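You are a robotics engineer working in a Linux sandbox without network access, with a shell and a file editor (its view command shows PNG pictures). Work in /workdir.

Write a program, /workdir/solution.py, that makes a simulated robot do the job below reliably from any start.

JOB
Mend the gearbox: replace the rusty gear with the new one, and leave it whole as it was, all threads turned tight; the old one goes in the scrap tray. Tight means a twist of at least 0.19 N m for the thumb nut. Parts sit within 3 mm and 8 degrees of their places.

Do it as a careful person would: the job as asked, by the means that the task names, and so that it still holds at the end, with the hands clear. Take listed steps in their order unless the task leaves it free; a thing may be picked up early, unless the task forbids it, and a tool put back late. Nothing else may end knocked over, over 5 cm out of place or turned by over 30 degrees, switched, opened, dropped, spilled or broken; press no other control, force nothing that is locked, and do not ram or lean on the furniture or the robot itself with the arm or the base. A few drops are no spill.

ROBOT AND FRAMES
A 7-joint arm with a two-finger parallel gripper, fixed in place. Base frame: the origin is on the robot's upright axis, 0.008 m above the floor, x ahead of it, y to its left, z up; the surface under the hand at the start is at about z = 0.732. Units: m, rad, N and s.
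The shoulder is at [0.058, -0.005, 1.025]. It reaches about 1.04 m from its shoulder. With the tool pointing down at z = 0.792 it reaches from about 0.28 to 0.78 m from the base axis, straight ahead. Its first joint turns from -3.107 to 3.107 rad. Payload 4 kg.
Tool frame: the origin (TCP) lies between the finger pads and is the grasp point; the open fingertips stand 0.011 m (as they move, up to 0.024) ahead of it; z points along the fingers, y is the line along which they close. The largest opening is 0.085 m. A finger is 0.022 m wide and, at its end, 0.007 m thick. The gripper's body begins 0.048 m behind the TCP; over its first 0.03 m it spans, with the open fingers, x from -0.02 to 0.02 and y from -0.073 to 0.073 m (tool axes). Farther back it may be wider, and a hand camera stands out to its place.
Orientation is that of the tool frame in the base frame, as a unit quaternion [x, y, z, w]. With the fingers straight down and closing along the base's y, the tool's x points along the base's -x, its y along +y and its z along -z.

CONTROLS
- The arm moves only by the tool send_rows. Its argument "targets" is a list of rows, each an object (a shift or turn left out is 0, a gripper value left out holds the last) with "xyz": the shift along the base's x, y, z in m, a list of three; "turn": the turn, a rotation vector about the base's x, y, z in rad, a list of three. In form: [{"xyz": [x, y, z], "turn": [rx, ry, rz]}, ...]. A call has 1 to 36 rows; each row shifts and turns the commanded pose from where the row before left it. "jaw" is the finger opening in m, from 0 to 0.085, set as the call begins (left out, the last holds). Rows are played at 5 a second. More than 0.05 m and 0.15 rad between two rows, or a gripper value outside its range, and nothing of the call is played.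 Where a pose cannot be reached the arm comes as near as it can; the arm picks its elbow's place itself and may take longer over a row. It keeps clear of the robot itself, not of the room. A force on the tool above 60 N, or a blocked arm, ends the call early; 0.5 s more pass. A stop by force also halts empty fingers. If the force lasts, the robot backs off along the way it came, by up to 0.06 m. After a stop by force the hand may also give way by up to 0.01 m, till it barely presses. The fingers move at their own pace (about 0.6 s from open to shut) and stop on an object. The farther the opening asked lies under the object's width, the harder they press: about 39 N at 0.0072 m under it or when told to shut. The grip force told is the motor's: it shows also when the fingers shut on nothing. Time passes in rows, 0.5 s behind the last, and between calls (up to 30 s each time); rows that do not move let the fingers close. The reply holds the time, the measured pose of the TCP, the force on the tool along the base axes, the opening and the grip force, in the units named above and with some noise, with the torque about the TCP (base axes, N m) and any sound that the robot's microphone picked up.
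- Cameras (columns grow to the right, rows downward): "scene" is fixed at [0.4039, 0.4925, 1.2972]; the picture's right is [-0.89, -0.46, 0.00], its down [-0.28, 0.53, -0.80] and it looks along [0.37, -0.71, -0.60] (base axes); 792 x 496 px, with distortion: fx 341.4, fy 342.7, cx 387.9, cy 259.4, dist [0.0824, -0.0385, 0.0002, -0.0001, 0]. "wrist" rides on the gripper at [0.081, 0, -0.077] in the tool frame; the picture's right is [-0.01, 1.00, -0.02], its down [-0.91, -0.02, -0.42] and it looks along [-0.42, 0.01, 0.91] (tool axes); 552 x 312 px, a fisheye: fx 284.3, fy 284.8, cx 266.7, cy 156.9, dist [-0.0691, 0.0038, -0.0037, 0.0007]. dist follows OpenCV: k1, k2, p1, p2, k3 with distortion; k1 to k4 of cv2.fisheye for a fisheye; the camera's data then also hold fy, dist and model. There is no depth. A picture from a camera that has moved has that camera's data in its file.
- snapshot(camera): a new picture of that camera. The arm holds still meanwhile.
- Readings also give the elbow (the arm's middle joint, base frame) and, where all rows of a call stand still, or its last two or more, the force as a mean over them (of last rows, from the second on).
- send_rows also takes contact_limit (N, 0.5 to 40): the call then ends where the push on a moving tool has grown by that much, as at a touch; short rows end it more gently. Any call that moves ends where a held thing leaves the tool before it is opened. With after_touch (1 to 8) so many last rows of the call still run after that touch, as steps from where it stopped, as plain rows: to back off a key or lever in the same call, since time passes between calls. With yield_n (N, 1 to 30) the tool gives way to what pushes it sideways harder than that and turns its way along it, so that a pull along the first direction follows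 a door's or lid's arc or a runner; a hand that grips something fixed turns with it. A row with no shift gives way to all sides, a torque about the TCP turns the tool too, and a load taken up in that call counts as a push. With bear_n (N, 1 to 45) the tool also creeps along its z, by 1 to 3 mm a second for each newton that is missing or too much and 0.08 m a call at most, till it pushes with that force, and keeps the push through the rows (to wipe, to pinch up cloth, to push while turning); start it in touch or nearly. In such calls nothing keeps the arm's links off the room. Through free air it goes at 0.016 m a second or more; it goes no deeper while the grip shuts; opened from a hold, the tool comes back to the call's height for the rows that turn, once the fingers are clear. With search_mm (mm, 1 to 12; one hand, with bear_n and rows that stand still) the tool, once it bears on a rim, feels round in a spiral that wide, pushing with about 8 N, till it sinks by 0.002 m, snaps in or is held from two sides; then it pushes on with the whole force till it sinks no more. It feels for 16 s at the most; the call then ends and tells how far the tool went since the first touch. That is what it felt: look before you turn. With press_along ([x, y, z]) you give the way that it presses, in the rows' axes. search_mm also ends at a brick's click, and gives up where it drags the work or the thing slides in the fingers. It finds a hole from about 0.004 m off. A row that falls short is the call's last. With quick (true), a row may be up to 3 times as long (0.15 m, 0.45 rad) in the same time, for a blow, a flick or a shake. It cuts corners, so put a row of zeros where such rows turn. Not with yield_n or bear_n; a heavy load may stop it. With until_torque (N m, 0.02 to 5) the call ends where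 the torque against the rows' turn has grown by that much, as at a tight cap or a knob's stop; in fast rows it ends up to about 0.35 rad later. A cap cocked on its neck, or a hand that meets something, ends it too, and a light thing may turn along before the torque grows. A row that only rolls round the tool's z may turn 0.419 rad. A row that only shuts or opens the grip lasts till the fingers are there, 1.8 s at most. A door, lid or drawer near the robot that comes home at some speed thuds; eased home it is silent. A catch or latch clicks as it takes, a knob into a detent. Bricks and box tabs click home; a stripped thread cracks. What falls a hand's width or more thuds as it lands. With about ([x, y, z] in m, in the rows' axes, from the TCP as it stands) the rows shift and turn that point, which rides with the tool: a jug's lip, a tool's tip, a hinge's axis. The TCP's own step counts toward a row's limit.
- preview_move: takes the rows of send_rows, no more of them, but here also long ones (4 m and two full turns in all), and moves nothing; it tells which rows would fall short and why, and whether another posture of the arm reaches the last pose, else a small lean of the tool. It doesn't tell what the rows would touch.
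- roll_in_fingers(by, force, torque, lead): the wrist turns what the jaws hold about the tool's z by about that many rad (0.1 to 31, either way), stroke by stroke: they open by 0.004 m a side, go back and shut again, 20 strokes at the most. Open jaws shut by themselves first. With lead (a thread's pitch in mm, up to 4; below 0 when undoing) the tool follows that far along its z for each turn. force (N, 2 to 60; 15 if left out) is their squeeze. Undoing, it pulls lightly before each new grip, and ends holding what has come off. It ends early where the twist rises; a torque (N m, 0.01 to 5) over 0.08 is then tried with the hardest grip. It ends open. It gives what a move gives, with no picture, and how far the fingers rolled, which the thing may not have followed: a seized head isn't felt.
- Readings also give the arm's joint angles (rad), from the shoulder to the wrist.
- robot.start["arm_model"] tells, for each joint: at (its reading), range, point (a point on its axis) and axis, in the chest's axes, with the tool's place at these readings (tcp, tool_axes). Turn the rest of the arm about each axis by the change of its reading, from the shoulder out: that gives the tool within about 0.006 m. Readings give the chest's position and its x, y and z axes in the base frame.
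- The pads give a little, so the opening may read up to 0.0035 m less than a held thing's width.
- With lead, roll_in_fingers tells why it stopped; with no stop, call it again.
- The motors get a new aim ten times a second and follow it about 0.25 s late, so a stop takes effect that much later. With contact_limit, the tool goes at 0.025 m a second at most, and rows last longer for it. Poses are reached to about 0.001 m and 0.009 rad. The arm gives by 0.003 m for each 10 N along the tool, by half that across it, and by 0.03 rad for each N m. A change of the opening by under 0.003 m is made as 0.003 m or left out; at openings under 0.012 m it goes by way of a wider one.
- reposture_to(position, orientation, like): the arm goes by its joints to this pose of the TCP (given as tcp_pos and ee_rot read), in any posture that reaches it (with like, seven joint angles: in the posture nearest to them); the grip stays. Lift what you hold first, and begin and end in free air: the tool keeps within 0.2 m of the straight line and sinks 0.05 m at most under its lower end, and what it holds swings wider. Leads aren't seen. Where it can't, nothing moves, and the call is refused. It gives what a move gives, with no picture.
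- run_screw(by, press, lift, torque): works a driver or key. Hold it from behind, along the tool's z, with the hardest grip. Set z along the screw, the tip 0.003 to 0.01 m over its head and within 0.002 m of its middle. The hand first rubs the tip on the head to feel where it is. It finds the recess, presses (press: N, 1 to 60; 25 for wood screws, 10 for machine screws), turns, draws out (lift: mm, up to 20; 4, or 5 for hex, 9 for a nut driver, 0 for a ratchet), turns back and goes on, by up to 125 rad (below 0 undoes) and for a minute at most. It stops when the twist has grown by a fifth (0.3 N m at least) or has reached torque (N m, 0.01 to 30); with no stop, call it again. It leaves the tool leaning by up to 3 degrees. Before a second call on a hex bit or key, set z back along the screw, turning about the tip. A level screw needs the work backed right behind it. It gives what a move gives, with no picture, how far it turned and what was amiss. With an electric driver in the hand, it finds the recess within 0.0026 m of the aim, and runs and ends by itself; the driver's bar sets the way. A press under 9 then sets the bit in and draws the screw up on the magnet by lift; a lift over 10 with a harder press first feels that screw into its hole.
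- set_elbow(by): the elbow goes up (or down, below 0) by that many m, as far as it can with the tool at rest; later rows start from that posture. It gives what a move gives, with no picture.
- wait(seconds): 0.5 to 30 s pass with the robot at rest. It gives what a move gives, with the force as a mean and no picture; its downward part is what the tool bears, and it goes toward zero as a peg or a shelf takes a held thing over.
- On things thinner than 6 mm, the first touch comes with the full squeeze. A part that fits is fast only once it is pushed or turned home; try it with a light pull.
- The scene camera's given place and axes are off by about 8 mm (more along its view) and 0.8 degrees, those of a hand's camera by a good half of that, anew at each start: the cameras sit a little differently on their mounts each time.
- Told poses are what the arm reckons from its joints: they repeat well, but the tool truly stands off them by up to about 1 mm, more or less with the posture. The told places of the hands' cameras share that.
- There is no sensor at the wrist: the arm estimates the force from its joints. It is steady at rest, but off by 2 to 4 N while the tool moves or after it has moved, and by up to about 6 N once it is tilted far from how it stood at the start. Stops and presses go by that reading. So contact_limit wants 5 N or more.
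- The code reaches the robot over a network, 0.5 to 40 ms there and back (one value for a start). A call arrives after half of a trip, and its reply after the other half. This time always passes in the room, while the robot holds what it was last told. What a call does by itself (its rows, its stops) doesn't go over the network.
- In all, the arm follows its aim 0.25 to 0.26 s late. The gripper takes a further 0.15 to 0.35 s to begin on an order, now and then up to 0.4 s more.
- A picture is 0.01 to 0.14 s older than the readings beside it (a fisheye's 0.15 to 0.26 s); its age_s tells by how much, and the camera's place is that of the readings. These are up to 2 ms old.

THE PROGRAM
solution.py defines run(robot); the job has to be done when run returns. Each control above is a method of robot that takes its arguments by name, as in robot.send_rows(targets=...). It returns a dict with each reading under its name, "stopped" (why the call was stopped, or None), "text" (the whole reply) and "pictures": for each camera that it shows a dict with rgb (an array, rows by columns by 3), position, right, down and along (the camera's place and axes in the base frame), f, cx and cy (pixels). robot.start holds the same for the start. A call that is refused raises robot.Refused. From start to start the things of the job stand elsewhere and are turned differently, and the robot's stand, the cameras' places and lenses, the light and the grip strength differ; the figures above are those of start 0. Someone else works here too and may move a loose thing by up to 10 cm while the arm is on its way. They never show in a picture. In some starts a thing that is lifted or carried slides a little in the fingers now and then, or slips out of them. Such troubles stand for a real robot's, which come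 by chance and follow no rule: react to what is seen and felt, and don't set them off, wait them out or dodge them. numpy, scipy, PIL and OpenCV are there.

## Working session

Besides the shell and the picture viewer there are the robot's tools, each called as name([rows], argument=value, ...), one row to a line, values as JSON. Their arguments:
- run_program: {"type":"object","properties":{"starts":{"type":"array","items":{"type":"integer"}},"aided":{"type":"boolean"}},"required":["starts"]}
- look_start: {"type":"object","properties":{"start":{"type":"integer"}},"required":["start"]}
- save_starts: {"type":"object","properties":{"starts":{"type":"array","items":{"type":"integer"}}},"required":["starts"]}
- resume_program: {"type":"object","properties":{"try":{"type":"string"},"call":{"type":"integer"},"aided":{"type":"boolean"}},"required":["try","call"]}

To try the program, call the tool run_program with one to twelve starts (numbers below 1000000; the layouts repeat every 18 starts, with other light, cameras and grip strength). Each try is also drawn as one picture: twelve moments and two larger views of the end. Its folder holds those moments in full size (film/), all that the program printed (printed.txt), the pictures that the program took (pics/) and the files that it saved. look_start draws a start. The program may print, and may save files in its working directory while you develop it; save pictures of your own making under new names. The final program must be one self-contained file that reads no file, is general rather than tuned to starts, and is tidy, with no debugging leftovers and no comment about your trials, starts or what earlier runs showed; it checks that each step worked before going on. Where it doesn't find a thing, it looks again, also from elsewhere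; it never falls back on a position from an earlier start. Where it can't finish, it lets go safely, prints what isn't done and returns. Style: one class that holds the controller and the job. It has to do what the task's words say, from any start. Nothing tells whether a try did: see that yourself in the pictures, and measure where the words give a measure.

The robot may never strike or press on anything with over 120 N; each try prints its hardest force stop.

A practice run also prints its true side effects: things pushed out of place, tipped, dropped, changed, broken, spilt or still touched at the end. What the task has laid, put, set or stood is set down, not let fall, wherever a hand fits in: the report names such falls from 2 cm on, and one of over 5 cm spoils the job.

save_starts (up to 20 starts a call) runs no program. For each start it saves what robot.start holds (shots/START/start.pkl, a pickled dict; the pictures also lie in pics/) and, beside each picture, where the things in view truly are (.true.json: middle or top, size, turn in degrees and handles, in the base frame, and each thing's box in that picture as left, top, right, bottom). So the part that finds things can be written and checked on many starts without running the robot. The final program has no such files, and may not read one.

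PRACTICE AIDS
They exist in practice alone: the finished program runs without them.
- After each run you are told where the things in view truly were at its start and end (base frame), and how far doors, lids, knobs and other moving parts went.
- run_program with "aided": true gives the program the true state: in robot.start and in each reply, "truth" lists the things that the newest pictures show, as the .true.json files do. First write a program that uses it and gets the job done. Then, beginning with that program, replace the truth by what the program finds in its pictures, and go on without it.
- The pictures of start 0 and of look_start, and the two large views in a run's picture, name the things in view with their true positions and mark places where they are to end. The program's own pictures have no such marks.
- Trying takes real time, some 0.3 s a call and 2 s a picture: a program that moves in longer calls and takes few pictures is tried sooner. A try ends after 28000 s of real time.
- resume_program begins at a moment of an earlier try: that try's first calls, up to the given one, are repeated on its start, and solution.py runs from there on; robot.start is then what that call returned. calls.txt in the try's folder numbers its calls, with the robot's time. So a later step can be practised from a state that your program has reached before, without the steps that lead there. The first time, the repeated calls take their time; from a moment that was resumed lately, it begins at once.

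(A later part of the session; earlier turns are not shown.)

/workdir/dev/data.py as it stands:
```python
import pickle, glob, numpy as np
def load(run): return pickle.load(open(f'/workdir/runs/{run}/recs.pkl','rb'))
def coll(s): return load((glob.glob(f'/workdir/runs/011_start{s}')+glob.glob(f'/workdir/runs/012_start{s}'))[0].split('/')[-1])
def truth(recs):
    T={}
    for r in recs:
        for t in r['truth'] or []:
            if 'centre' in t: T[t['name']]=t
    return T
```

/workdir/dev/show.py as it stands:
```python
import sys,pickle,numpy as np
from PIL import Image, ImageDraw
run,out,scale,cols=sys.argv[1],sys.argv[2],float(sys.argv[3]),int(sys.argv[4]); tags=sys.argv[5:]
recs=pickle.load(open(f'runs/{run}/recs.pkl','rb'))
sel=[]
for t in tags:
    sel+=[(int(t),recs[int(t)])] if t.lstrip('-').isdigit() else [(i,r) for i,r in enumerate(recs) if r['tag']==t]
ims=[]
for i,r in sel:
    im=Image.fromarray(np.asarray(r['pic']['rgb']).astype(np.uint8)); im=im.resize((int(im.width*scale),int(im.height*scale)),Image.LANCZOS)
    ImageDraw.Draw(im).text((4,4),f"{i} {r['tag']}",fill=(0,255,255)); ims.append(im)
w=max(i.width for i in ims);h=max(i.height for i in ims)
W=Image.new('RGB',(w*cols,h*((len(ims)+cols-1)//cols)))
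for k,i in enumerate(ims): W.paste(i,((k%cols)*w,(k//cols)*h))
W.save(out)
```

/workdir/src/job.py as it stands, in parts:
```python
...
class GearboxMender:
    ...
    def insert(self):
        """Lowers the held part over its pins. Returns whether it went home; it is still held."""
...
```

run_program(starts=[10,0,3,5,16,14,2,7], aided=true)

```text
start 10: the program ran to its end; ended at 368 s after 118 calls; force stops 0; side effects: gb gear old is still touched; picture: runs/016_start10/film.png
truly, at the start (base frame, m): gear case middle [0.554, 0.098, 0.77], turned -91.0 degrees; gear middle [0.593, 0.32, 0.757], turned 92.0 degrees; drive pinion middle [0.555, 0.155, 0.779], turned -91.0 degrees; drive slider middle [0.553, 0.033, 0.766], turned -91.0 degrees; gear case cover middle [0.554, 0.103, 0.791], turned -91.0 degrees; thumb nut middle [0.505, 0.139, 0.793], turned -91.0 degrees; thumb nut middle [0.603, 0.057, 0.793], turned -91.0 degrees; scrap tray top [0.684, -0.105, 0.743], turned -39.0 degrees; gear board middle [0.589, 0.411, 0.748], turned -84.0 degrees
truly, at the end (base frame, m): gear case middle [0.554, 0.098, 0.77], turned -91.0 degrees; gear bush middle [0.684, -0.106, 0.808], turned -114.0 degrees; gear middle [0.593, 0.32, 0.757], turned 92.0 degrees; drive pinion middle [0.555, 0.155, 0.779], turned -91.0 degrees; drive slider middle [0.553, 0.033, 0.766], turned -91.0 degrees; connecting rod middle [0.482, -0.092, 0.743], turned -114.0 degrees; slider wiper middle [0.553, 0.031, 0.774], turned -91.0 degrees; gear case cover middle [0.382, 0.213, 0.749], turned -69.0 degrees; thumb nut middle [0.429, 0.098, 0.747], turned 115.0 degrees; thumb nut middle [0.428, 0.028, 0.747], turned 119.0 degrees; rusty gear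 middle [0.684, -0.106, 0.807], turned -114.0 degrees; scrap tray top [0.684, -0.105, 0.743], turned -39.0 degrees; scrap tray middle [0.684, -0.105, 0.752], turned -39.0 degrees; green work t-shirt middle [0.778, -0.334, 0.799], its own corners (two of the hem, then the upper outer ends) [[0.803, -0.247, 0.746], [0.79, -0.289, 0.746], [0.725, -0.265, 0.762], [0.742, -0.257, 0.745]], the middle of its top edge [0.772, -0.354, 0.841], 10% lying open; small laundry basket middle [0.775, -0.342, 0.784], turned -84.0 degrees; gearbox leaflet middle [0.873, 0.19, 0.872], turned -83.0 degrees
done: find the gearbox, the new gear and the tray
done: take the first nut off
done: take the second nut off
done: take the cover off
done: take the rod off
 ~~~~~~^^
  File "solution.py", line 1045, in mend
    self.persist(to_do[0][1])
    ~~~~~~~~~~~~^^^^^^^^^^^^^
  File "solution.py", line 989, in persist
    if step():
       ~~~~^^
  File "solution.py", line 1008, in discard_old_gear
    self.scrap()
    ~~~~~~~~~~^^
  File "solution.py", line 1097, in g
    try: out = f(self, *a, **k)
               ~^^^^^^^^^^^^^^^
  File "solution.py", line 864, in scrap
    if not self.sight('tray', view):
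           ~~~~~~~~~~^^^^^^^^^^^^^^
  File "solution.py", line 1097, in g
    try: out = f(self, *a, **k)
               ~^^^^^^^^^^^^^^^
  File "solution.py", line 696, in sight
    best = resting(part, [view], self.mount, last, others, height)
  File "solution.py", line 377, in resting
    top = placed(flat.pose, part.grip - 0.016 * UP)
                            ^^^^^^^^^
AttributeError: 'types.SimpleNamespace' object has no attribute 'grip'

sim 368.3 real 674 calls 118

start 0: the program ran to its end; ended at 374 s after 118 calls; force stops 0; side effects: gb gear old is still touched; picture: runs/016_start0/film.png
truly, at the start (base frame, m): gear case middle [0.559, 0.04, 0.763], turned -94.0 degrees; gear middle [0.644, 0.304, 0.75], turned 126.0 degrees; drive pinion middle [0.563, 0.097, 0.772], turned -94.0 degrees; drive slider middle [0.554, -0.025, 0.76], turned -94.0 degrees; slider wiper middle [0.554, -0.027, 0.767], turned -94.0 degrees; gear case cover middle [0.559, 0.045, 0.784], turned -94.0 degrees; thumb nut middle [0.512, 0.084, 0.786], turned -94.0 degrees; thumb nut middle [0.605, -0.003, 0.786], turned -94.0 degrees; scrap tray top [0.555, -0.165, 0.736], turned -88.0 degrees; green work t-shirt middle [0.672, -0.378, 0.792], its own corners (two of the hem, then the upper outer ends) [[0.709, -0.295, 0.739], [0.69, -0.335, 0.739], [0.63, -0.302, 0.755], [0.647, -0.297, 0.739]], the middle of its top edge [0.664, -0.396, 0.834], 10% lying open; scrap tray middle [0.555, -0.165, 0.745], turned -88.0 degrees; small laundry basket middle [0.668, -0.385, 0.777], turned -92.0 degrees
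truly, at the end (base frame, m): gear case middle [0.559, 0.04, 0.763], turned -94.0 degrees; thrust washer middle [0.546, -0.176, 0.738], turned -92.0 degrees; gear bush middle [0.596, -0.143, 0.743], turned 26.0 degrees; gear middle [0.644, 0.304, 0.75], turned 126.0 degrees; drive pinion middle [0.563, 0.097, 0.772], turned -94.0 degrees; drive slider middle [0.554, -0.025, 0.76], turned -94.0 degrees; connecting rod middle [0.409, -0.07, 0.736], turned -109.0 degrees; slider wiper middle [0.553, -0.026, 0.767], turned -94.0 degrees; gear case cover middle [0.387, 0.151, 0.742], turned -75.0 degrees; thumb nut middle [0.375, -0.068, 0.743], turned 112.0 degrees; thumb nut middle [0.434, 0.035, 0.74], turned 26.0 degrees; rusty gear middle [0.555, -0.165, 0.801], turned -120.0 degrees; scrap tray top [0.555, -0.165, 0.736], turned -88.0 degrees; scrap tray middle [0.555, -0.165, 0.745], turned -88.0 degrees; green work t-shirt middle [0.672, -0.378, 0.792], its own corners (two of the hem, then the upper outer ends) [[0.709, -0.295, 0.739], [0.69, -0.335, 0.739], [0.63, -0.302, 0.755], [0.647, -0.297, 0.739]], the middle of its top edge [0.664, -0.396, 0.834], 10% lying open; small laundry basket middle [0.668, -0.385, 0.777], turned -92.0 degrees
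done: find the gearbox, the new gear and the tray
the first nut slipped out of the fingers
done: take the first nut off
done: take the second nut off
done: take the cover off
done: take the rod off
 ~~~~~~^^
  File "solution.py", line 1045, in mend
    self.persist(to_do[0][1])
    ~~~~~~~~~~~~^^^^^^^^^^^^^
  File "solution.py", line 989, in persist
    if step():
       ~~~~^^
  File "solution.py", line 1008, in discard_old_gear
    self.scrap()
    ~~~~~~~~~~^^
  File "solution.py", line 1097, in g
    try: out = f(self, *a, **k)
               ~^^^^^^^^^^^^^^^
  File "solution.py", line 864, in scrap
    if not self.sight('tray', view):
           ~~~~~~~~~~^^^^^^^^^^^^^^
  File "solution.py", line 1097, in g
    try: out = f(self, *a, **k)
               ~^^^^^^^^^^^^^^^
  File "solution.py", line 696, in sight
    best = resting(part, [view], self.mount, last, others, height)
  File "solution.py", line 377, in resting
    top = placed(flat.pose, part.grip - 0.016 * UP)
                            ^^^^^^^^^
AttributeError: 'types.SimpleNamespace' object has no attribute 'grip'

sim 374.0 real 699 calls 118

start 3: the program ran to its end; ended at 464 s after 158 calls; force stops 0; side effects: none; picture: runs/016_start3/film.png
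truly, at the start (base frame, m): gear case middle [0.706, 0.119, 0.768], turned -54.0 degrees; gear middle [0.665, 0.309, 0.756], turned 149.0 degrees; drive pinion middle [0.673, 0.165, 0.777], turned -54.0 degrees; drive slider middle [0.744, 0.066, 0.765], turned -54.0 degrees; gear case cover middle [0.703, 0.123, 0.789], turned -54.0 degrees; thumb nut middle [0.642, 0.123, 0.791], turned -54.0 degrees; thumb nut middle [0.77, 0.116, 0.791], turned -54.0 degrees; scrap tray top [0.757, -0.103, 0.742], turned -71.0 degrees
truly, at the end (base frame, m): gear case middle [0.706, 0.119, 0.768], turned -54.0 degrees; gear middle [0.694, 0.136, 0.763], turned -52.0 degrees; drive pinion middle [0.673, 0.166, 0.777], turned -62.0 degrees; drive slider middle [0.744, 0.066, 0.765], turned -54.0 degrees; connecting rod middle [0.562, -0.047, 0.742], turned -69.0 degrees; slider wiper middle [0.745, 0.065, 0.772], turned -54.0 degrees; gear case cover middle [0.498, 0.123, 0.747], turned -50.0 degrees; thumb nut middle [0.601, 0.05, 0.745], turned 153.0 degrees; thumb nut middle [0.646, -0.011, 0.745], turned 146.0 degrees; rusty gear middle [0.747, -0.101, 0.757], turned -74.0 degrees; scrap tray top [0.757, -0.103, 0.742], turned -71.0 degrees; scrap tray middle [0.757, -0.103, 0.75], turned -71.0 degrees; gearbox leaflet middle [0.93, 0.162, 0.87], turned -88.0 degrees; gear board middle [0.655, 0.419, 0.746], turned -80.0 degrees
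done: find the gearbox, the new gear and the tray
done: take the first nut off
done: take the second nut off
done: take the cover off
done: take the rod off
done: put the rusty gear in the scrap tray
stopped: the new gear could not be gripped. Not done: put the new gear on; put the rod on; put the cover on; put the first nut on; put the second nut on
sim 464.3 real 802 calls 158

start 5: the program ran to its end; ended at 387 s after 118 calls; force stops 0; side effects: gb gear old is still touched; picture: runs/016_start5/film.png
truly, at the start (base frame, m): gear case middle [0.629, 0.26, 0.772], turned -50.0 degrees; gear middle [0.685, 0.55, 0.76], turned -46.0 degrees; drive pinion middle [0.593, 0.304, 0.781], turned -50.0 degrees; drive slider middle [0.671, 0.211, 0.769], turned -50.0 degrees; gear case cover middle [0.626, 0.264, 0.793], turned -50.0 degrees; thumb nut middle [0.565, 0.259, 0.795], turned -50.0 degrees; thumb nut middle [0.693, 0.262, 0.795], turned -50.0 degrees; scrap tray top [0.724, -0.007, 0.746], turned -91.0 degrees
truly, at the end (base frame, m): gear case middle [0.629, 0.261, 0.772], turned -50.0 degrees; gear bush middle [0.725, -0.006, 0.811], turned -77.0 degrees; gear middle [0.685, 0.55, 0.76], turned -46.0 degrees; drive pinion middle [0.593, 0.304, 0.781], turned -50.0 degrees; drive slider middle [0.671, 0.211, 0.769], turned -50.0 degrees; connecting rod middle [0.448, 0.256, 0.746], turned -40.0 degrees; slider wiper middle [0.672, 0.209, 0.776], turned -50.0 degrees; gear case cover middle [0.495, 0.428, 0.751], turned -30.0 degrees; thumb nut middle [0.51, 0.211, 0.749], turned 159.0 degrees; thumb nut middle [0.57, 0.14, 0.749], turned 159.0 degrees; rusty gear middle [0.725, -0.006, 0.81], turned -77.0 degrees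; scrap tray top [0.724, -0.007, 0.746], turned -91.0 degrees; scrap tray middle [0.724, -0.007, 0.754], turned -91.0 degrees; green work t-shirt middle [0.853, -0.22, 0.802], its own corners (two of the hem, then the upper outer ends) [[0.881, -0.134, 0.749], [0.866, -0.175, 0.748], [0.803, -0.149, 0.765], [0.82, -0.142, 0.748]], the middle of its top edge [0.846, -0.239, 0.843], 10% lying open; small laundry basket middle [0.849, -0.227, 0.787], turned -86.0 degrees; gearbox leaflet middle [0.944, 0.332, 0.875], turned -91.0 degrees
done: find the gearbox, the new gear and the tray
done: take the first nut off
done: take the second nut off
done: take the cover off
done: take the rod off
 ~~~~~~^^
  File "solution.py", line 1045, in mend
    self.persist(to_do[0][1])
    ~~~~~~~~~~~~^^^^^^^^^^^^^
  File "solution.py", line 989, in persist
    if step():
       ~~~~^^
  File "solution.py", line 1008, in discard_old_gear
    self.scrap()
    ~~~~~~~~~~^^
  File "solution.py", line 1097, in g
    try: out = f(self, *a, **k)
               ~^^^^^^^^^^^^^^^
  File "solution.py", line 864, in scrap
    if not self.sight('tray', view):
           ~~~~~~~~~~^^^^^^^^^^^^^^
  File "solution.py", line 1097, in g
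    try: out = f(self, *a, **k)
               ~^^^^^^^^^^^^^^^
  File "solution.py", line 696, in sight
    best = resting(part, [view], self.mount, last, others, height)
  File "solution.py", line 377, in resting
    top = placed(flat.pose, part.grip - 0.016 * UP)
                            ^^^^^^^^^
AttributeError: 'types.SimpleNamespace' object has no attribute 'grip'

sim 386.8 real 727 calls 118

start 16: the program ran to its end; ended at 383 s after 117 calls; force stops 0; side effects: gb gear old is still touched; picture: runs/016_start16/film.png
truly, at the start (base frame, m): gear case middle [0.685, 0.185, 0.767], turned -100.0 degrees; gear middle [0.706, 0.469, 0.75], turned -147.0 degrees; drive pinion middle [0.695, 0.24, 0.776], turned -100.0 degrees; drive slider middle [0.674, 0.12, 0.763], turned -100.0 degrees; gear case cover middle [0.686, 0.189, 0.788], turned -100.0 degrees; thumb nut middle [0.643, 0.232, 0.79], turned -100.0 degrees; thumb nut middle [0.728, 0.137, 0.79], turned -100.0 degrees; scrap tray top [0.668, -0.094, 0.74], turned -57.0 degrees; gear board middle [0.594, 0.452, 0.745], turned -68.0 degrees
truly, at the end (base frame, m): gear case middle [0.685, 0.185, 0.767], turned -100.0 degrees; gear bush middle [0.669, -0.094, 0.804], turned -127.0 degrees; gear middle [0.706, 0.469, 0.75], turned -147.0 degrees; drive pinion middle [0.695, 0.24, 0.776], turned -100.0 degrees; drive slider middle [0.674, 0.12, 0.763], turned -99.0 degrees; connecting rod middle [0.475, 0.188, 0.74], turned -91.0 degrees; slider wiper middle [0.674, 0.118, 0.77], turned -99.0 degrees; gear case cover middle [0.527, 0.039, 0.746], turned -112.0 degrees; thumb nut middle [0.566, 0.219, 0.744], turned 118.0 degrees; thumb nut middle [0.55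, 0.149, 0.744], turned 118.0 degrees; rusty gear middle [0.669, -0.094, 0.803], turned -127.0 degrees; scrap tray top [0.668, -0.094, 0.74], turned -57.0 degrees; scrap tray middle [0.668, -0.094, 0.749], turned -57.0 degrees; green work t-shirt middle [0.815, -0.285, 0.796], its own corners (two of the hem, then the upper outer ends) [[0.84, -0.198, 0.743], [0.827, -0.24, 0.743], [0.762, -0.216, 0.759], [0.779, -0.208, 0.742]], the middle of its top edge [0.809, -0.305, 0.837], 10% lying open; small laundry basket middle [0.811, -0.293, 0.781], turned -84.0 degrees; gearbox leaflet middle [0.912, 0.262, 0.869], turned -82.0 degrees
done: find the gearbox, the new gear and the tray
done: take the first nut off
done: take the second nut off
done: take the cover off
done: take the rod off
 ~~~~~~^^
  File "solution.py", line 1045, in mend
    self.persist(to_do[0][1])
    ~~~~~~~~~~~~^^^^^^^^^^^^^
  File "solution.py", line 989, in persist
    if step():
       ~~~~^^
  File "solution.py", line 1008, in discard_old_gear
    self.scrap()
    ~~~~~~~~~~^^
  File "solution.py", line 1097, in g
    try: out = f(self, *a, **k)
               ~^^^^^^^^^^^^^^^
  File "solution.py", line 864, in scrap
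    if not self.sight('tray', view):
           ~~~~~~~~~~^^^^^^^^^^^^^^
  File "solution.py", line 1097, in g
    try: out = f(self, *a, **k)
               ~^^^^^^^^^^^^^^^
  File "solution.py", line 696, in sight
    best = resting(part, [view], self.mount, last, others, height)
  File "solution.py", line 377, in resting
    top = placed(flat.pose, part.grip - 0.016 * UP)
                            ^^^^^^^^^
AttributeError: 'types.SimpleNamespace' object has no attribute 'grip'

sim 382.6 real 709 calls 117

start 14: the program ran to its end; ended at 785 s after 283 calls; force stops 0; side effects: none; picture: runs/016_start14/film.png
truly, at the start (base frame, m): gear case middle [0.54, 0.076, 0.771], turned -155.0 degrees; gear middle [0.696, 0.326, 0.759], turned 111.0 degrees; drive pinion middle [0.592, 0.1, 0.78], turned -155.0 degrees; drive slider middle [0.481, 0.048, 0.768], turned -155.0 degrees; slider wiper middle [0.479, 0.048, 0.775], turned -155.0 degrees; gear case cover middle [0.545, 0.078, 0.792], turned -155.0 degrees; thumb nut middle [0.556, 0.138, 0.794], turned -155.0 degrees; thumb nut middle [0.525, 0.014, 0.794], turned -155.0 degrees; scrap tray top [0.689, -0.134, 0.745], turned -93.0 degrees
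truly, at the end (base frame, m): gear case middle [0.54, 0.076, 0.771], turned -155.0 degrees; drive pinion middle [0.591, 0.1, 0.78], turned -172.0 degrees; drive slider middle [0.482, 0.049, 0.768], turned -156.0 degrees; slider wiper middle [0.48, 0.048, 0.775], turned -155.0 degrees; gear case cover middle [0.545, 0.079, 0.792], turned -155.0 degrees; thumb nut middle [0.555, 0.138, 0.794], turned 38.0 degrees; thumb nut middle [0.525, 0.014, 0.794], turned 42.0 degrees; rusty gear middle [0.689, -0.134, 0.754], turned -177.0 degrees; scrap tray top [0.689, -0.134, 0.745], turned -93.0 degrees; scrap tray middle [0.689, -0.134, 0.753], turned -93.0 degrees; gearbox leaflet middle [0.879, 0.127, 0.874], turned -83.0 degrees; gear board middle [0.618, 0.388, 0.749], turned -91.0 degrees
done: find the gearbox, the new gear and the tray
done: take the first nut off
done: take the second nut off
done: take the cover off
done: take the rod off
done: put the rusty gear in the scrap tray
done: put the new gear on
done: put the rod on
done: put the cover on
done: put the first nut on
done: put the second nut on
sim 785.5 real 1443 calls 283

start 2: the program ran to its end; ended at 387 s after 118 calls; force stops 0; side effects: gb gear old is still touched; picture: runs/016_start2/film.png
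truly, at the start (base frame, m): gear case middle [0.694, 0.112, 0.762], turned -61.0 degrees; gear middle [0.738, 0.36, 0.75], turned 97.0 degrees; drive pinion middle [0.667, 0.162, 0.771], turned -61.0 degrees; drive slider middle [0.726, 0.055, 0.759], turned -61.0 degrees; gear case cover middle [0.692, 0.116, 0.783], turned -61.0 degrees; thumb nut middle [0.631, 0.123, 0.785], turned -61.0 degrees; thumb nut middle [0.757, 0.101, 0.785], turned -61.0 degrees; scrap tray top [0.847, -0.072, 0.736], turned -121.0 degrees
truly, at the end (base frame, m): gear case middle [0.694, 0.112, 0.762], turned -61.0 degrees; gear bush middle [0.835, -0.071, 0.806], turned -76.0 degrees; gear middle [0.738, 0.36, 0.75], turned 97.0 degrees; drive pinion middle [0.667, 0.162, 0.771], turned -61.0 degrees; drive slider middle [0.726, 0.055, 0.759], turned -62.0 degrees; connecting rod middle [0.581, 0.251, 0.736], turned -45.0 degrees; slider wiper middle [0.727, 0.053, 0.766], turned -62.0 degrees; gear case cover middle [0.492, 0.132, 0.741], turned -55.0 degrees; thumb nut middle [0.585, 0.053, 0.739], turned 141.0 degrees; thumb nut middle [0.619, -0.012, 0.739], turned 139.0 degrees; rusty gear middle [0.835, -0.071, 0.805], turned -76.0 degrees; scrap tray top [0.847, -0.072, 0.736], turned -121.0 degrees; scrap tray middle [0.847, -0.072, 0.744], turned -121.0 degrees; green work t-shirt middle [0.906, -0.296, 0.791], its own corners (two of the hem, then the upper outer ends) [[0.932, -0.209, 0.739], [0.919, -0.251, 0.738], [0.855, -0.226, 0.755], [0.871, -0.219, 0.738]], the middle of its top edge [0.9, -0.316, 0.833], 10% lying open; small laundry basket middle [0.903, -0.304, 0.777], turned -85.0 degrees; gearbox leaflet middle [0.974, 0.269, 0.865], turned -75.0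 degrees
done: find the gearbox, the new gear and the tray
done: take the first nut off
done: take the second nut off
done: take the cover off
done: take the rod off
 ~~~~~~^^
  File "solution.py", line 1045, in mend
    self.persist(to_do[0][1])
    ~~~~~~~~~~~~^^^^^^^^^^^^^
  File "solution.py", line 989, in persist
    if step():
       ~~~~^^
  File "solution.py", line 1008, in discard_old_gear
    self.scrap()
    ~~~~~~~~~~^^
  File "solution.py", line 1097, in g
    try: out = f(self, *a, **k)
               ~^^^^^^^^^^^^^^^
  File "solution.py", line 864, in scrap
    if not self.sight('tray', view):
           ~~~~~~~~~~^^^^^^^^^^^^^^
  File "solution.py", line 1097, in g
    try: out = f(self, *a, **k)
               ~^^^^^^^^^^^^^^^
  File "solution.py", line 696, in sight
    best = resting(part, [view], self.mount, last, others, height)
  File "solution.py", line 377, in resting
    top = placed(flat.pose, part.grip - 0.016 * UP)
                            ^^^^^^^^^
AttributeError: 'types.SimpleNamespace' object has no attribute 'grip'

sim 386.7 real 709 calls 118

start 7: the program ran to its end; ended at 373 s after 118 calls; force stops 0; side effects: gb gear old is still touched; picture: runs/016_start7/film.png
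truly, at the start (base frame, m): gear case middle [0.61, -0.047, 0.777], turned -88.0 degrees; gear middle [0.79, 0.196, 0.755], turned 145.0 degrees; drive pinion middle [0.609, 0.009, 0.786], turned -88.0 degrees; drive slider middle [0.612, -0.112, 0.773], turned -88.0 degrees; gear case cover middle [0.61, -0.042, 0.798], turned -88.0 degrees; thumb nut middle [0.559, -0.009, 0.8], turned -88.0 degrees; thumb nut middle [0.662, -0.086, 0.8], turned -88.0 degrees; scrap tray top [0.686, -0.253, 0.75], turned -125.0 degrees; scrap tray middle [0.686, -0.253, 0.759], turned -125.0 degrees
truly, at the end (base frame, m): gear case middle [0.611, -0.047, 0.777], turned -88.0 degrees; gear bush middle [0.686, -0.254, 0.814], turned -107.0 degrees; gear middle [0.79, 0.196, 0.755], turned 145.0 degrees; drive pinion middle [0.609, 0.009, 0.786], turned -88.0 degrees; drive slider middle [0.612, -0.112, 0.773], turned -88.0 degrees; connecting rod middle [0.566, 0.116, 0.75], turned -70.0 degrees; slider wiper middle [0.612, -0.114, 0.781], turned -88.0 degrees; gear case cover middle [0.457, -0.177, 0.756], turned -108.0 degrees; thumb nut middle [0.49, -0.072, 0.754], turned 124.0 degrees; thumb nut middle [0.481, -0.003, 0.754], turned 131.0 degrees; rusty gear middle [0.686, -0.254, 0.813], turned -107.0 degrees; scrap tray top [0.686, -0.253, 0.75], turned -125.0 degrees; scrap tray middle [0.686, -0.253, 0.759], turned -125.0 degrees; green work t-shirt middle [0.744, -0.488, 0.806], its own corners (two of the hem, then the upper outer ends) [[0.787, -0.409, 0.753], [0.765, -0.447, 0.753], [0.708, -0.409, 0.769], [0.725, -0.405, 0.752]], the middle of its top edge [0.734, -0.506, 0.848], 10% lying open; small laundry basket middle [0.739, -0.495, 0.791], turned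 -97.0 degrees; gearbox leaflet middle [0.926, 0.015, 0.879], turned -97.0 degrees
done: find the gearbox, the new gear and the tray
done: take the first nut off
done: take the second nut off
done: take the cover off
done: take the rod off
 ~~~~~~^^
  File "solution.py", line 1045, in mend
    self.persist(to_do[0][1])
    ~~~~~~~~~~~~^^^^^^^^^^^^^
  File "solution.py", line 989, in persist
    if step():
       ~~~~^^
  File "solution.py", line 1008, in discard_old_gear
    self.scrap()
    ~~~~~~~~~~^^
  File "solution.py", line 1097, in g
    try: out = f(self, *a, **k)
               ~^^^^^^^^^^^^^^^
  File "solution.py", line 864, in scrap
    if not self.sight('tray', view):
           ~~~~~~~~~~^^^^^^^^^^^^^^
  File "solution.py", line 1097, in g
    try: out = f(self, *a, **k)
               ~^^^^^^^^^^^^^^^
  File "solution.py", line 696, in sight
    best = resting(part, [view], self.mount, last, others, height)
  File "solution.py", line 377, in resting
    top = placed(flat.pose, part.grip - 0.016 * UP)
                            ^^^^^^^^^
AttributeError: 'types.SimpleNamespace' object has no attribute 'grip'

sim 373.3 real 679 calls 118
```

View /workdir/runs/016_start0/film.png

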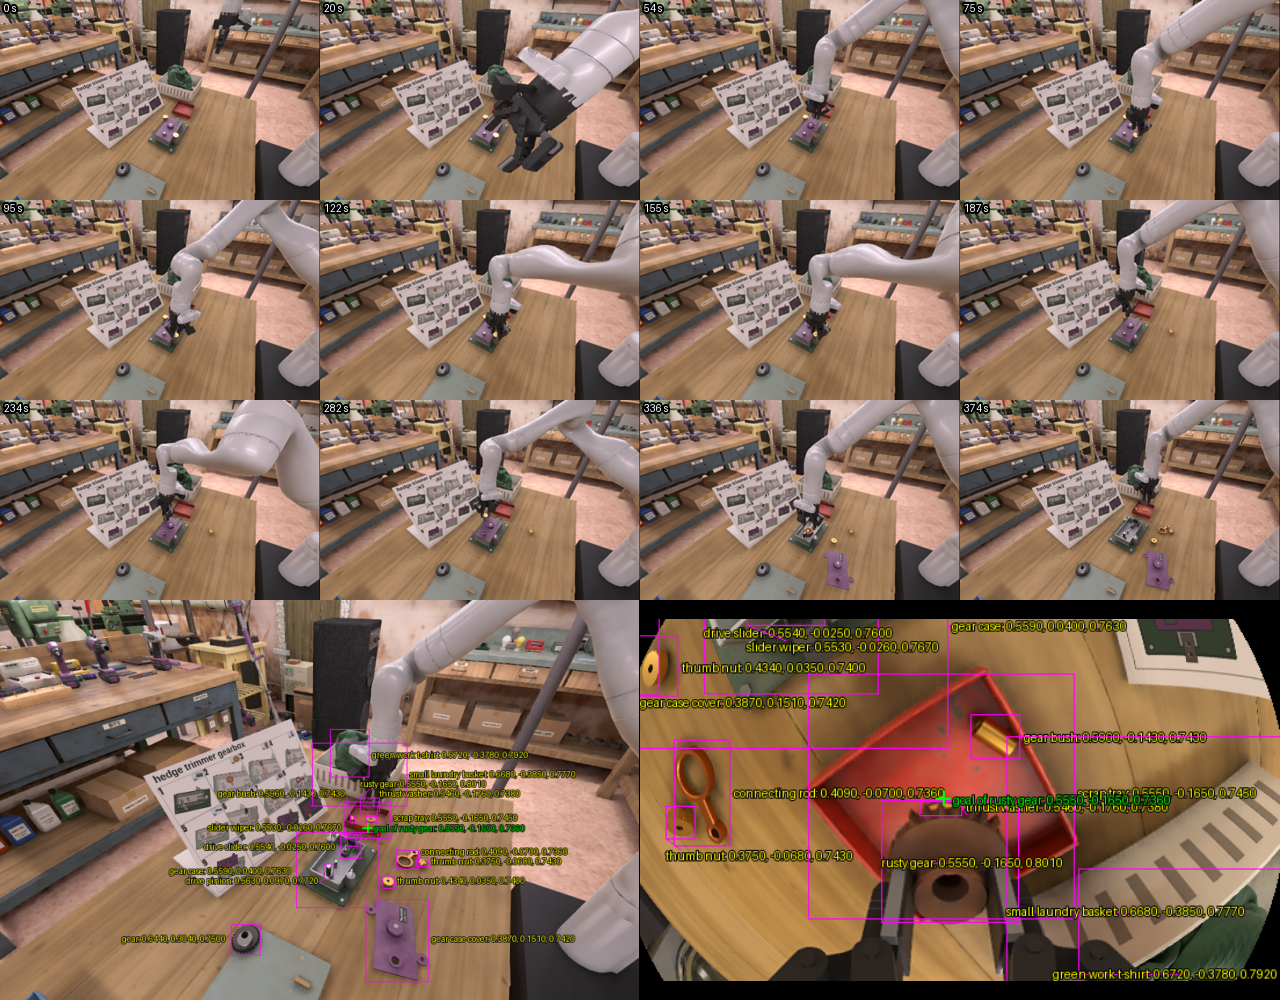

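```bash
cd /workdir && python3 - <<'E'
import sys; sys.path.insert(0,'dev')
from data import *
for s in (0,3,14,10):
    R=load(f'016_start{s}'); print('==',s)
    for i,r in enumerate(R):
        T=[(t['name'],t['centre'],t['size'],t['tilt'],t['foot_top_z']) for t in r['truth'] or [] if t['name'] in('thrust washer','gear bush','rusty gear')]
        if T and (s!=14 or i<32): print(i,r['tag'],r['held'],T)
E
```

```text
== 0
17 park cover [('rusty gear', [0.56, 0.06, 0.76], [0.055, 0.055, 0.018], 0, [0.751, 0.769])]
18 reach_for None [('gear bush', [0.56, 0.06, 0.761], [0.013, 0.013, 0.02], 0, [0.751, 0.771]), ('rusty gear', [0.56, 0.06, 0.76], [0.055, 0.055, 0.018], 0, [0.751, 0.769])]
19 park rod [('gear bush', [0.56, 0.06, 0.761], [0.013, 0.013, 0.02], 0, [0.751, 0.771]), ('rusty gear', [0.56, 0.06, 0.76], [0.055, 0.055, 0.018], 0, [0.751, 0.769])]
20 reach_for None [('gear bush', [0.56, 0.06, 0.761], [0.013, 0.013, 0.02], 0, [0.751, 0.771]), ('rusty gear', [0.56, 0.06, 0.76], [0.055, 0.055, 0.018], 0, [0.751, 0.769])]
21 reach_for None [('gear bush', [0.56, 0.06, 0.761], [0.013, 0.013, 0.02], 0, [0.751, 0.771]), ('rusty gear', [0.56, 0.06, 0.76], [0.055, 0.055, 0.018], 0, [0.751, 0.769])]
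22 scrap old gear [('thrust washer', [0.546, -0.176, 0.738], [0.03, 0.03, 0.003], 0, [0.736, 0.739]), ('gear bush', [0.596, -0.143, 0.743], [0.013, 0.013, 0.02], 90, [0.735, 0.751]), ('rusty gear', [0.555, -0.165, 0.801], [0.055, 0.055, 0.018], 0, [0.792, 0.81])]
== 3
17 park cover [('gear bush', [0.695, 0.135, 0.767], [0.013, 0.013, 0.02], 0, [0.757, 0.777]), ('rusty gear', [0.695, 0.136, 0.766], [0.055, 0.055, 0.018], 0, [0.757, 0.775])]
18 reach_for None [('gear bush', [0.695, 0.135, 0.767], [0.013, 0.013, 0.02], 0, [0.757, 0.777]), ('rusty gear', [0.695, 0.136, 0.766], [0.055, 0.055, 0.018], 0, [0.757, 0.775])]
19 park rod [('rusty gear', [0.695, 0.136, 0.766], [0.055, 0.055, 0.018], 0, [0.757, 0.775])]
20 reach_for None [('gear bush', [0.695, 0.135, 0.767], [0.013, 0.013, 0.02], 0, [0.757, 0.777]), ('rusty gear', [0.695, 0.136, 0.766], [0.055, 0.055, 0.018], 0, [0.757, 0.775])]
21 scrap old gear [('thrust washer', [0.757, -0.104, 0.743], [0.03, 0.03, 0.003], 0, [0.742, 0.745]), ('rusty gear', [0.758, -0.104, 0.807], [0.055, 0.055, 0.018], 0, [0.798, 0.816])]
22 scrap old gear [('thrust washer', [0.757, -0.104, 0.743], [0.03, 0.03, 0.003], 0, [0.742, 0.745]), ('rusty gear', [0.757, -0.104, 0.806], [0.055, 0.055, 0.018], 0, [0.797, 0.815])]
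23 scrap old gear [('thrust washer', [0.757, -0.104, 0.743], [0.03, 0.03, 0.003], 0, [0.742, 0.745]), ('rusty gear', [0.757, -0.103, 0.806], [0.055, 0.055, 0.018], 3, [0.795, 0.816])]
24 locate None [('thrust washer', [0.757, -0.104, 0.743], [0.03, 0.03, 0.003], 0, [0.742, 0.745]), ('rusty gear', [0.747, -0.101, 0.757], [0.055, 0.055, 0.018], 14, [0.74, 0.775])]
29 reach_for None [('rusty gear', [0.747, -0.101, 0.757], [0.055, 0.055, 0.018], 14, [0.74, 0.775])]
30 reach_for None [('rusty gear', [0.747, -0.101, 0.757], [0.055, 0.055, 0.018], 14, [0.74, 0.775])]
31 reach_for None [('rusty gear', [0.747, -0.101, 0.757], [0.055, 0.055, 0.018], 14, [0.74, 0.775])]
32 reach_for None [('rusty gear', [0.747, -0.101, 0.757], [0.055, 0.055, 0.018], 14, [0.74, 0.775])]
== 14
17 park cover [('rusty gear', [0.558, 0.084, 0.769], [0.055, 0.055, 0.018], 0, [0.76, 0.778])]
18 reach_for None [('gear bush', [0.558, 0.084, 0.77], [0.013, 0.013, 0.02], 0, [0.76, 0.78]), ('rusty gear', [0.558, 0.084, 0.769], [0.055, 0.055, 0.018], 0, [0.76, 0.778])]
19 park rod [('rusty gear', [0.558, 0.084, 0.769], [0.055, 0.055, 0.018], 0, [0.76, 0.778])]
20 reach_for None [('gear bush', [0.558, 0.084, 0.77], [0.013, 0.013, 0.02], 0, [0.76, 0.78]), ('rusty gear', [0.558, 0.084, 0.769], [0.055, 0.055, 0.018], 0, [0.76, 0.778])]
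21 scrap old gear [('thrust washer', [0.558, 0.084, 0.758], [0.03, 0.03, 0.003], 0, [0.757, 0.76]), ('gear bush', [0.558, 0.084, 0.77], [0.013, 0.013, 0.02], 0, [0.76, 0.78]), ('rusty gear', [0.689, -0.134, 0.808], [0.055, 0.055, 0.018], 0, [0.799, 0.817])]
22 locate None [('thrust washer', [0.558, 0.084, 0.758], [0.03, 0.03, 0.003], 0, [0.757, 0.76]), ('gear bush', [0.558, 0.084, 0.77], [0.013, 0.013, 0.02], 0, [0.76, 0.78]), ('rusty gear', [0.689, -0.134, 0.754], [0.055, 0.055, 0.018], 0, [0.745, 0.763])]
23 reach_for None [('thrust washer', [0.558, 0.084, 0.758], [0.03, 0.03, 0.003], 0, [0.757, 0.76]), ('gear bush', [0.558, 0.084, 0.77], [0.013, 0.013, 0.02], 0, [0.76, 0.78]), ('rusty gear', [0.689, -0.134, 0.754], [0.055, 0.055, 0.018], 0, [0.745, 0.763])]
24 park new gear [('thrust washer', [0.558, 0.084, 0.758], [0.03, 0.03, 0.003], 0, [0.757, 0.76]), ('gear bush', [0.558, 0.084, 0.77], [0.013, 0.013, 0.02], 0, [0.76, 0.78]), ('rusty gear', [0.689, -0.134, 0.754], [0.055, 0.055, 0.018], 0, [0.745, 0.763])]
25 locate None [('thrust washer', [0.558, 0.084, 0.758], [0.03, 0.03, 0.003], 0, [0.757, 0.76]), ('gear bush', [0.558, 0.084, 0.77], [0.013, 0.013, 0.02], 0, [0.76, 0.78]), ('rusty gear', [0.689, -0.134, 0.754], [0.055, 0.055, 0.018], 0, [0.745, 0.763])]
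26 reach_for None [('rusty gear', [0.689, -0.134, 0.754], [0.055, 0.055, 0.018], 0, [0.745, 0.763])]
27 insert new gear [('thrust washer', [0.558, 0.084, 0.758], [0.03, 0.03, 0.003], 0, [0.757, 0.76]), ('rusty gear', [0.689, -0.134, 0.754], [0.055, 0.055, 0.018], 0, [0.745, 0.763])]
28 insert new gear [('thrust washer', [0.558, 0.084, 0.758], [0.03, 0.03, 0.003], 0, [0.757, 0.76]), ('rusty gear', [0.689, -0.134, 0.754], [0.055, 0.055, 0.018], 0, [0.745, 0.763])]
29 is_seated None [('gear bush', [0.559, 0.084, 0.77], [0.013, 0.013, 0.02], 0, [0.76, 0.78]), ('rusty gear', [0.689, -0.134, 0.754], [0.055, 0.055, 0.018], 0, [0.745, 0.763])]
30 locate None [('gear bush', [0.559, 0.084, 0.77], [0.013, 0.013, 0.02], 0, [0.76, 0.78]), ('rusty gear', [0.689, -0.134, 0.754], [0.055, 0.055, 0.018], 0, [0.745, 0.763])]
== 10
18 reach_for None [('gear bush', [0.554, 0.118, 0.768], [0.013, 0.013, 0.02], 0, [0.758, 0.778]), ('rusty gear', [0.554, 0.118, 0.767], [0.055, 0.055, 0.018], 0, [0.758, 0.776])]
20 reach_for None [('gear bush', [0.554, 0.118, 0.768], [0.013, 0.013, 0.02], 0, [0.758, 0.778]), ('rusty gear', [0.554, 0.118, 0.767], [0.055, 0.055, 0.018], 0, [0.758, 0.776])]
21 scrap old gear [('gear bush', [0.684, -0.106, 0.808], [0.013, 0.013, 0.02], 0, [0.798, 0.818]), ('rusty gear', [0.684, -0.106, 0.807], [0.055, 0.055, 0.018], 0, [0.798, 0.816])]
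```

```bash
cd /workdir && ls pics | head -50; python3 dev/show.py 016_start14 pics/a.png 1.7 2 20 21 27 28; python3 dev/show.py 016_start3 pics/b.png 1.7 2 20 21 23 27; python3 dev/show.py 016_start10 pics/c.png 1.7 2 20 21; sed -n '/>pick \[.old gear/,/>put_on/p' runs/016_start3/log.txt | cut -c1-220 | head -60
```

```text
a.png
b.png
m0.png
m1.png
m2.png
[109 369] >pick ['old gear'] 
[109 369]  >reach_for ['old gear'] 
[110 373]    send 16 {'jaw': 0.038} p [698.6, 129.2, 817.8] aimerr [-0.1, -0.4, -0.2] f [-0.9, 0.9, 0.9] tz 0.09 w 0.0376 j3,7 -0.394 1.806 
[111 373]   snap 20
[111 373]      fit OPEN 1 q 0.92 d [0.1, -0.1, -0.2, 0.0, -0.0, -0.0] at [706.7, 118.1, 737.3]
[111 373]      fit GEAR 1 q 0.51 d [-0.3, -0.2, -0.0, 0.0, -0.0, -0.0] at [694.9, 134.5, 756.3]
[112 374]    send 5 {} p [698.6, 129.2, 810.1] aimerr [0.3, -0.4, 0.3] f [-0.8, 0.4, 1.3] tz 0.13 w 0.0376 j3,7 -0.391 1.805 
[113 377]    send 10 {'contact_limit': 6} p [698.3, 129.0, 790.0] aimerr [-0.0, -0.6, 0.2] f [-0.6, 1.9, 1.2] tz 0.06 w 0.0376 j3,7 -0.386 1.799 
[114 378]    send 1 {'jaw': 0.0} p [698.2, 129.0, 790.0] aimerr [-0.1, -0.6, 0.2] f [-0.5, 1.8, 1.0] tz 0.06 w 0.03 j3,7 -0.386 1.799 
[115 381]    send 10 {} p [698.7, 129.2, 816.1] aimerr [0.4, -0.4, 0.3] f [-0.7, 0.7, -1.7] tz 0.01 w 0.03 j3,7 -0.393 1.806 
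[115 381] >scrap [] old gear
[116 385]    send 20 {} p [759.3, -111.0, 831.5] aimerr [0.1, -0.7, 0.7] f [-0.9, 1.1, -0.9] tz 0.12 w 0.03 j3,7 -0.326 1.915 
[117 385]   snap 21
[117 385]  >see_held [] old gear
[117 385]      fit GEAR 1 q 0.63 d [-0.0, 0.1, -0.0, -0.0, 0.1, 1.4] at [757.7, -104.7, 797.7]
[117 385]      fit GEAR 1 q 0.53 d [-0.9, -0.5, 0.7, -1.2, 0.6, 1.2] at [758.2, -108.9, 793.0]
[117 385]    in hand [-0.5, 0.2, -0.3, 0.3, 0.1, 1.3]
[117 385]    <see_held True
[117 385]  >sight ['tray'] old gear
[117 385]      fit TRAY 1 q 0.99 d [-0.3, -0.0, -0.5, -0.0, -0.0, -0.1] at [757.2, -104.2, 737.5]
[117 385]      fit TRAY 1 q 0.24 d [0.2, -0.7, -0.0, -0.0, -0.0, 5.2] at [757.7, -104.8, 738.0]
[117 385]      fit TRAY 1 q 0.24 d [-0.2, -0.1, -0.5, 0.0, -0.0, -3.3] at [757.3, -104.4, 737.5]
[117 385]    <sight True
[118 387]    send 5 {} p [759.2, -110.8, 810.3] aimerr [0.4, -0.4, 0.0] f [-1.8, -0.2, -1.1] tz 0.04 w 0.03 j3,7 -0.325 1.906 
[119 389]    send 16 {'contact_limit': 6} p [759.4, -110.6, 787.9] aimerr [0.6, -0.2, 17.6] f [0.1, 2.2, 1.5] tz -0.03 w 0.03 j3,7 -0.321 1.902 stopped in row 8: TOUCH
[120 392]    send 13 {} p [758.7, -111.0, 829.8] aimerr [-0.1, -0.6, -0.5] f [-0.8, 0.5, -0.3] tz 0.04 w 0.03 j3,7 -0.319 1.913 
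[121 392]   snap 22
[121 392]  >see_held [] old gear
[121 392]      fit GEAR 1 q 0.56 d [0.1, 0.4, 0.0, -0.0, 0.0, -0.0] at [757.6, -104.7, 796.0]
[121 392]      fit GEAR 1 q 0.47 d [-1.3, -0.2, -0.8, -0.6, 3.2, 0.6] at [758.2, -109.6, 790.8]
[121 392]    in hand [-0.4, 0.6, -0.3, 0.3, 0.1, 1.3]
[121 392]    <see_held True
[121 392]  >sight ['tray'] old gear
[121 392]      fit TRAY 1 q 0.99 d [0.3, -0.0, -0.0, -0.0, 0.0, 0.1] at [757.4, -104.2, 737.5]
[121 392]      fit TRAY 1 q 0.34 d [0.2, -1.1, -0.1, -0.0, -0.0, 5.9] at [757.5, -105.3, 737.4]
[121 392]      fit TRAY 1 q 0.2 d [0.3, -0.3, -0.3, -0.0, -0.0, -2.8] at [757.6, -104.3, 737.2]
[121 392]    <sight True
[122 394]    send 5 {} p [759.1, -110.6, 810.5] aimerr [0.5, -0.2, 0.2] f [-0.1, 1.5, -0.8] tz 0.07 w 0.03 j3,7 -0.318 1.908 
[123 397]    send 16 {'contact_limit': 6} p [759.3, -110.2, 786.8] aimerr [0.7, 0.2, 16.5] f [-0.6, 0.7, -0.5] tz 0.11 w 0.03 j3,7 -0.311 1.902 stopped in row 9: TOUCH
[124 400]    send 13 {} p [759.0, -110.2, 830.2] aimerr [0.4, 0.2, -0.1] f [0.5, 0.3, 0.4] tz 0.16 w 0.03 j3,7 -0.309 1.915 
[125 400]   snap 23
[125 400]  >see_held [] old gear
[125 400]      fit GEAR 1 q 0.47 d [0.2, -0.6, 0.2, -0.0, -0.2, 0.1] at [757.2, -104.5, 796.6]
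[125 400]      fit GEAR 1 q 0.63 d [-0.9, -0.8, 0.4, 0.0, 2.9, 0.6] at [757.8, -107.4, 793.9]
[125 400]    in hand [2.8, -0.1, -2.8, 0.1, -5.0, 1.9]
[125 400]    <see_held True
[125 400]  >sight ['tray'] old gear
[125 400]      fit TRAY 1 q 0.99 d [-0.4, -0.2, -0.0, -0.0, 0.0, -0.0] at [757.1, -104.6, 737.4]
[125 400]      fit TRAY 1 q 0.32 d [-0.1, -0.2, -0.2, -0.0, -0.0, 5.4] at [757.4, -104.4, 737.3]
[125 400]      fit TRAY 1 q 0.16 d [0.1, -0.0, -0.0, 0.0, 0.0, -2.5] at [757.6, -104.2, 737.5]
[125 400]    <sight True
[126 402]    send 5 {} p [748.3, -109.0, 812.8] aimerr [-0.1, 0.0, -0.1] f [0.2, 0.5, -1.7] tz 0.11 w 0.03 j3,7 -0.353 1.941 
[127 405]    send 16 {'contact_limit': 6} p [749.4, -108.6, 786.0] aimerr [1.0, 0.4, 13.1] f [0.1, 0.3, -0.3] tz 0.15 w 0.03 j3,7 -0.353 1.943 stopped in row 12: TOUCH
[128 406]    send 1 {'jaw': 0.038} p [748.6, -109.3, 785.8] aimerr [0.2, -0.3, -0.2] f [0.0, 0.1, 0.2] tz 0.15 w 0.0384 j3,7 -0.353 1.943 
[129 408]    send 6 {} p [748.6, -109.3, 816.7] aimerr [0.2, -0.3, 0.7] f [-0.2, 0.7, 1.1] tz -0.08 w 0.0384 j3,7 -0.354 1.944 
[129 408] >put_on ['new gear'] 
```

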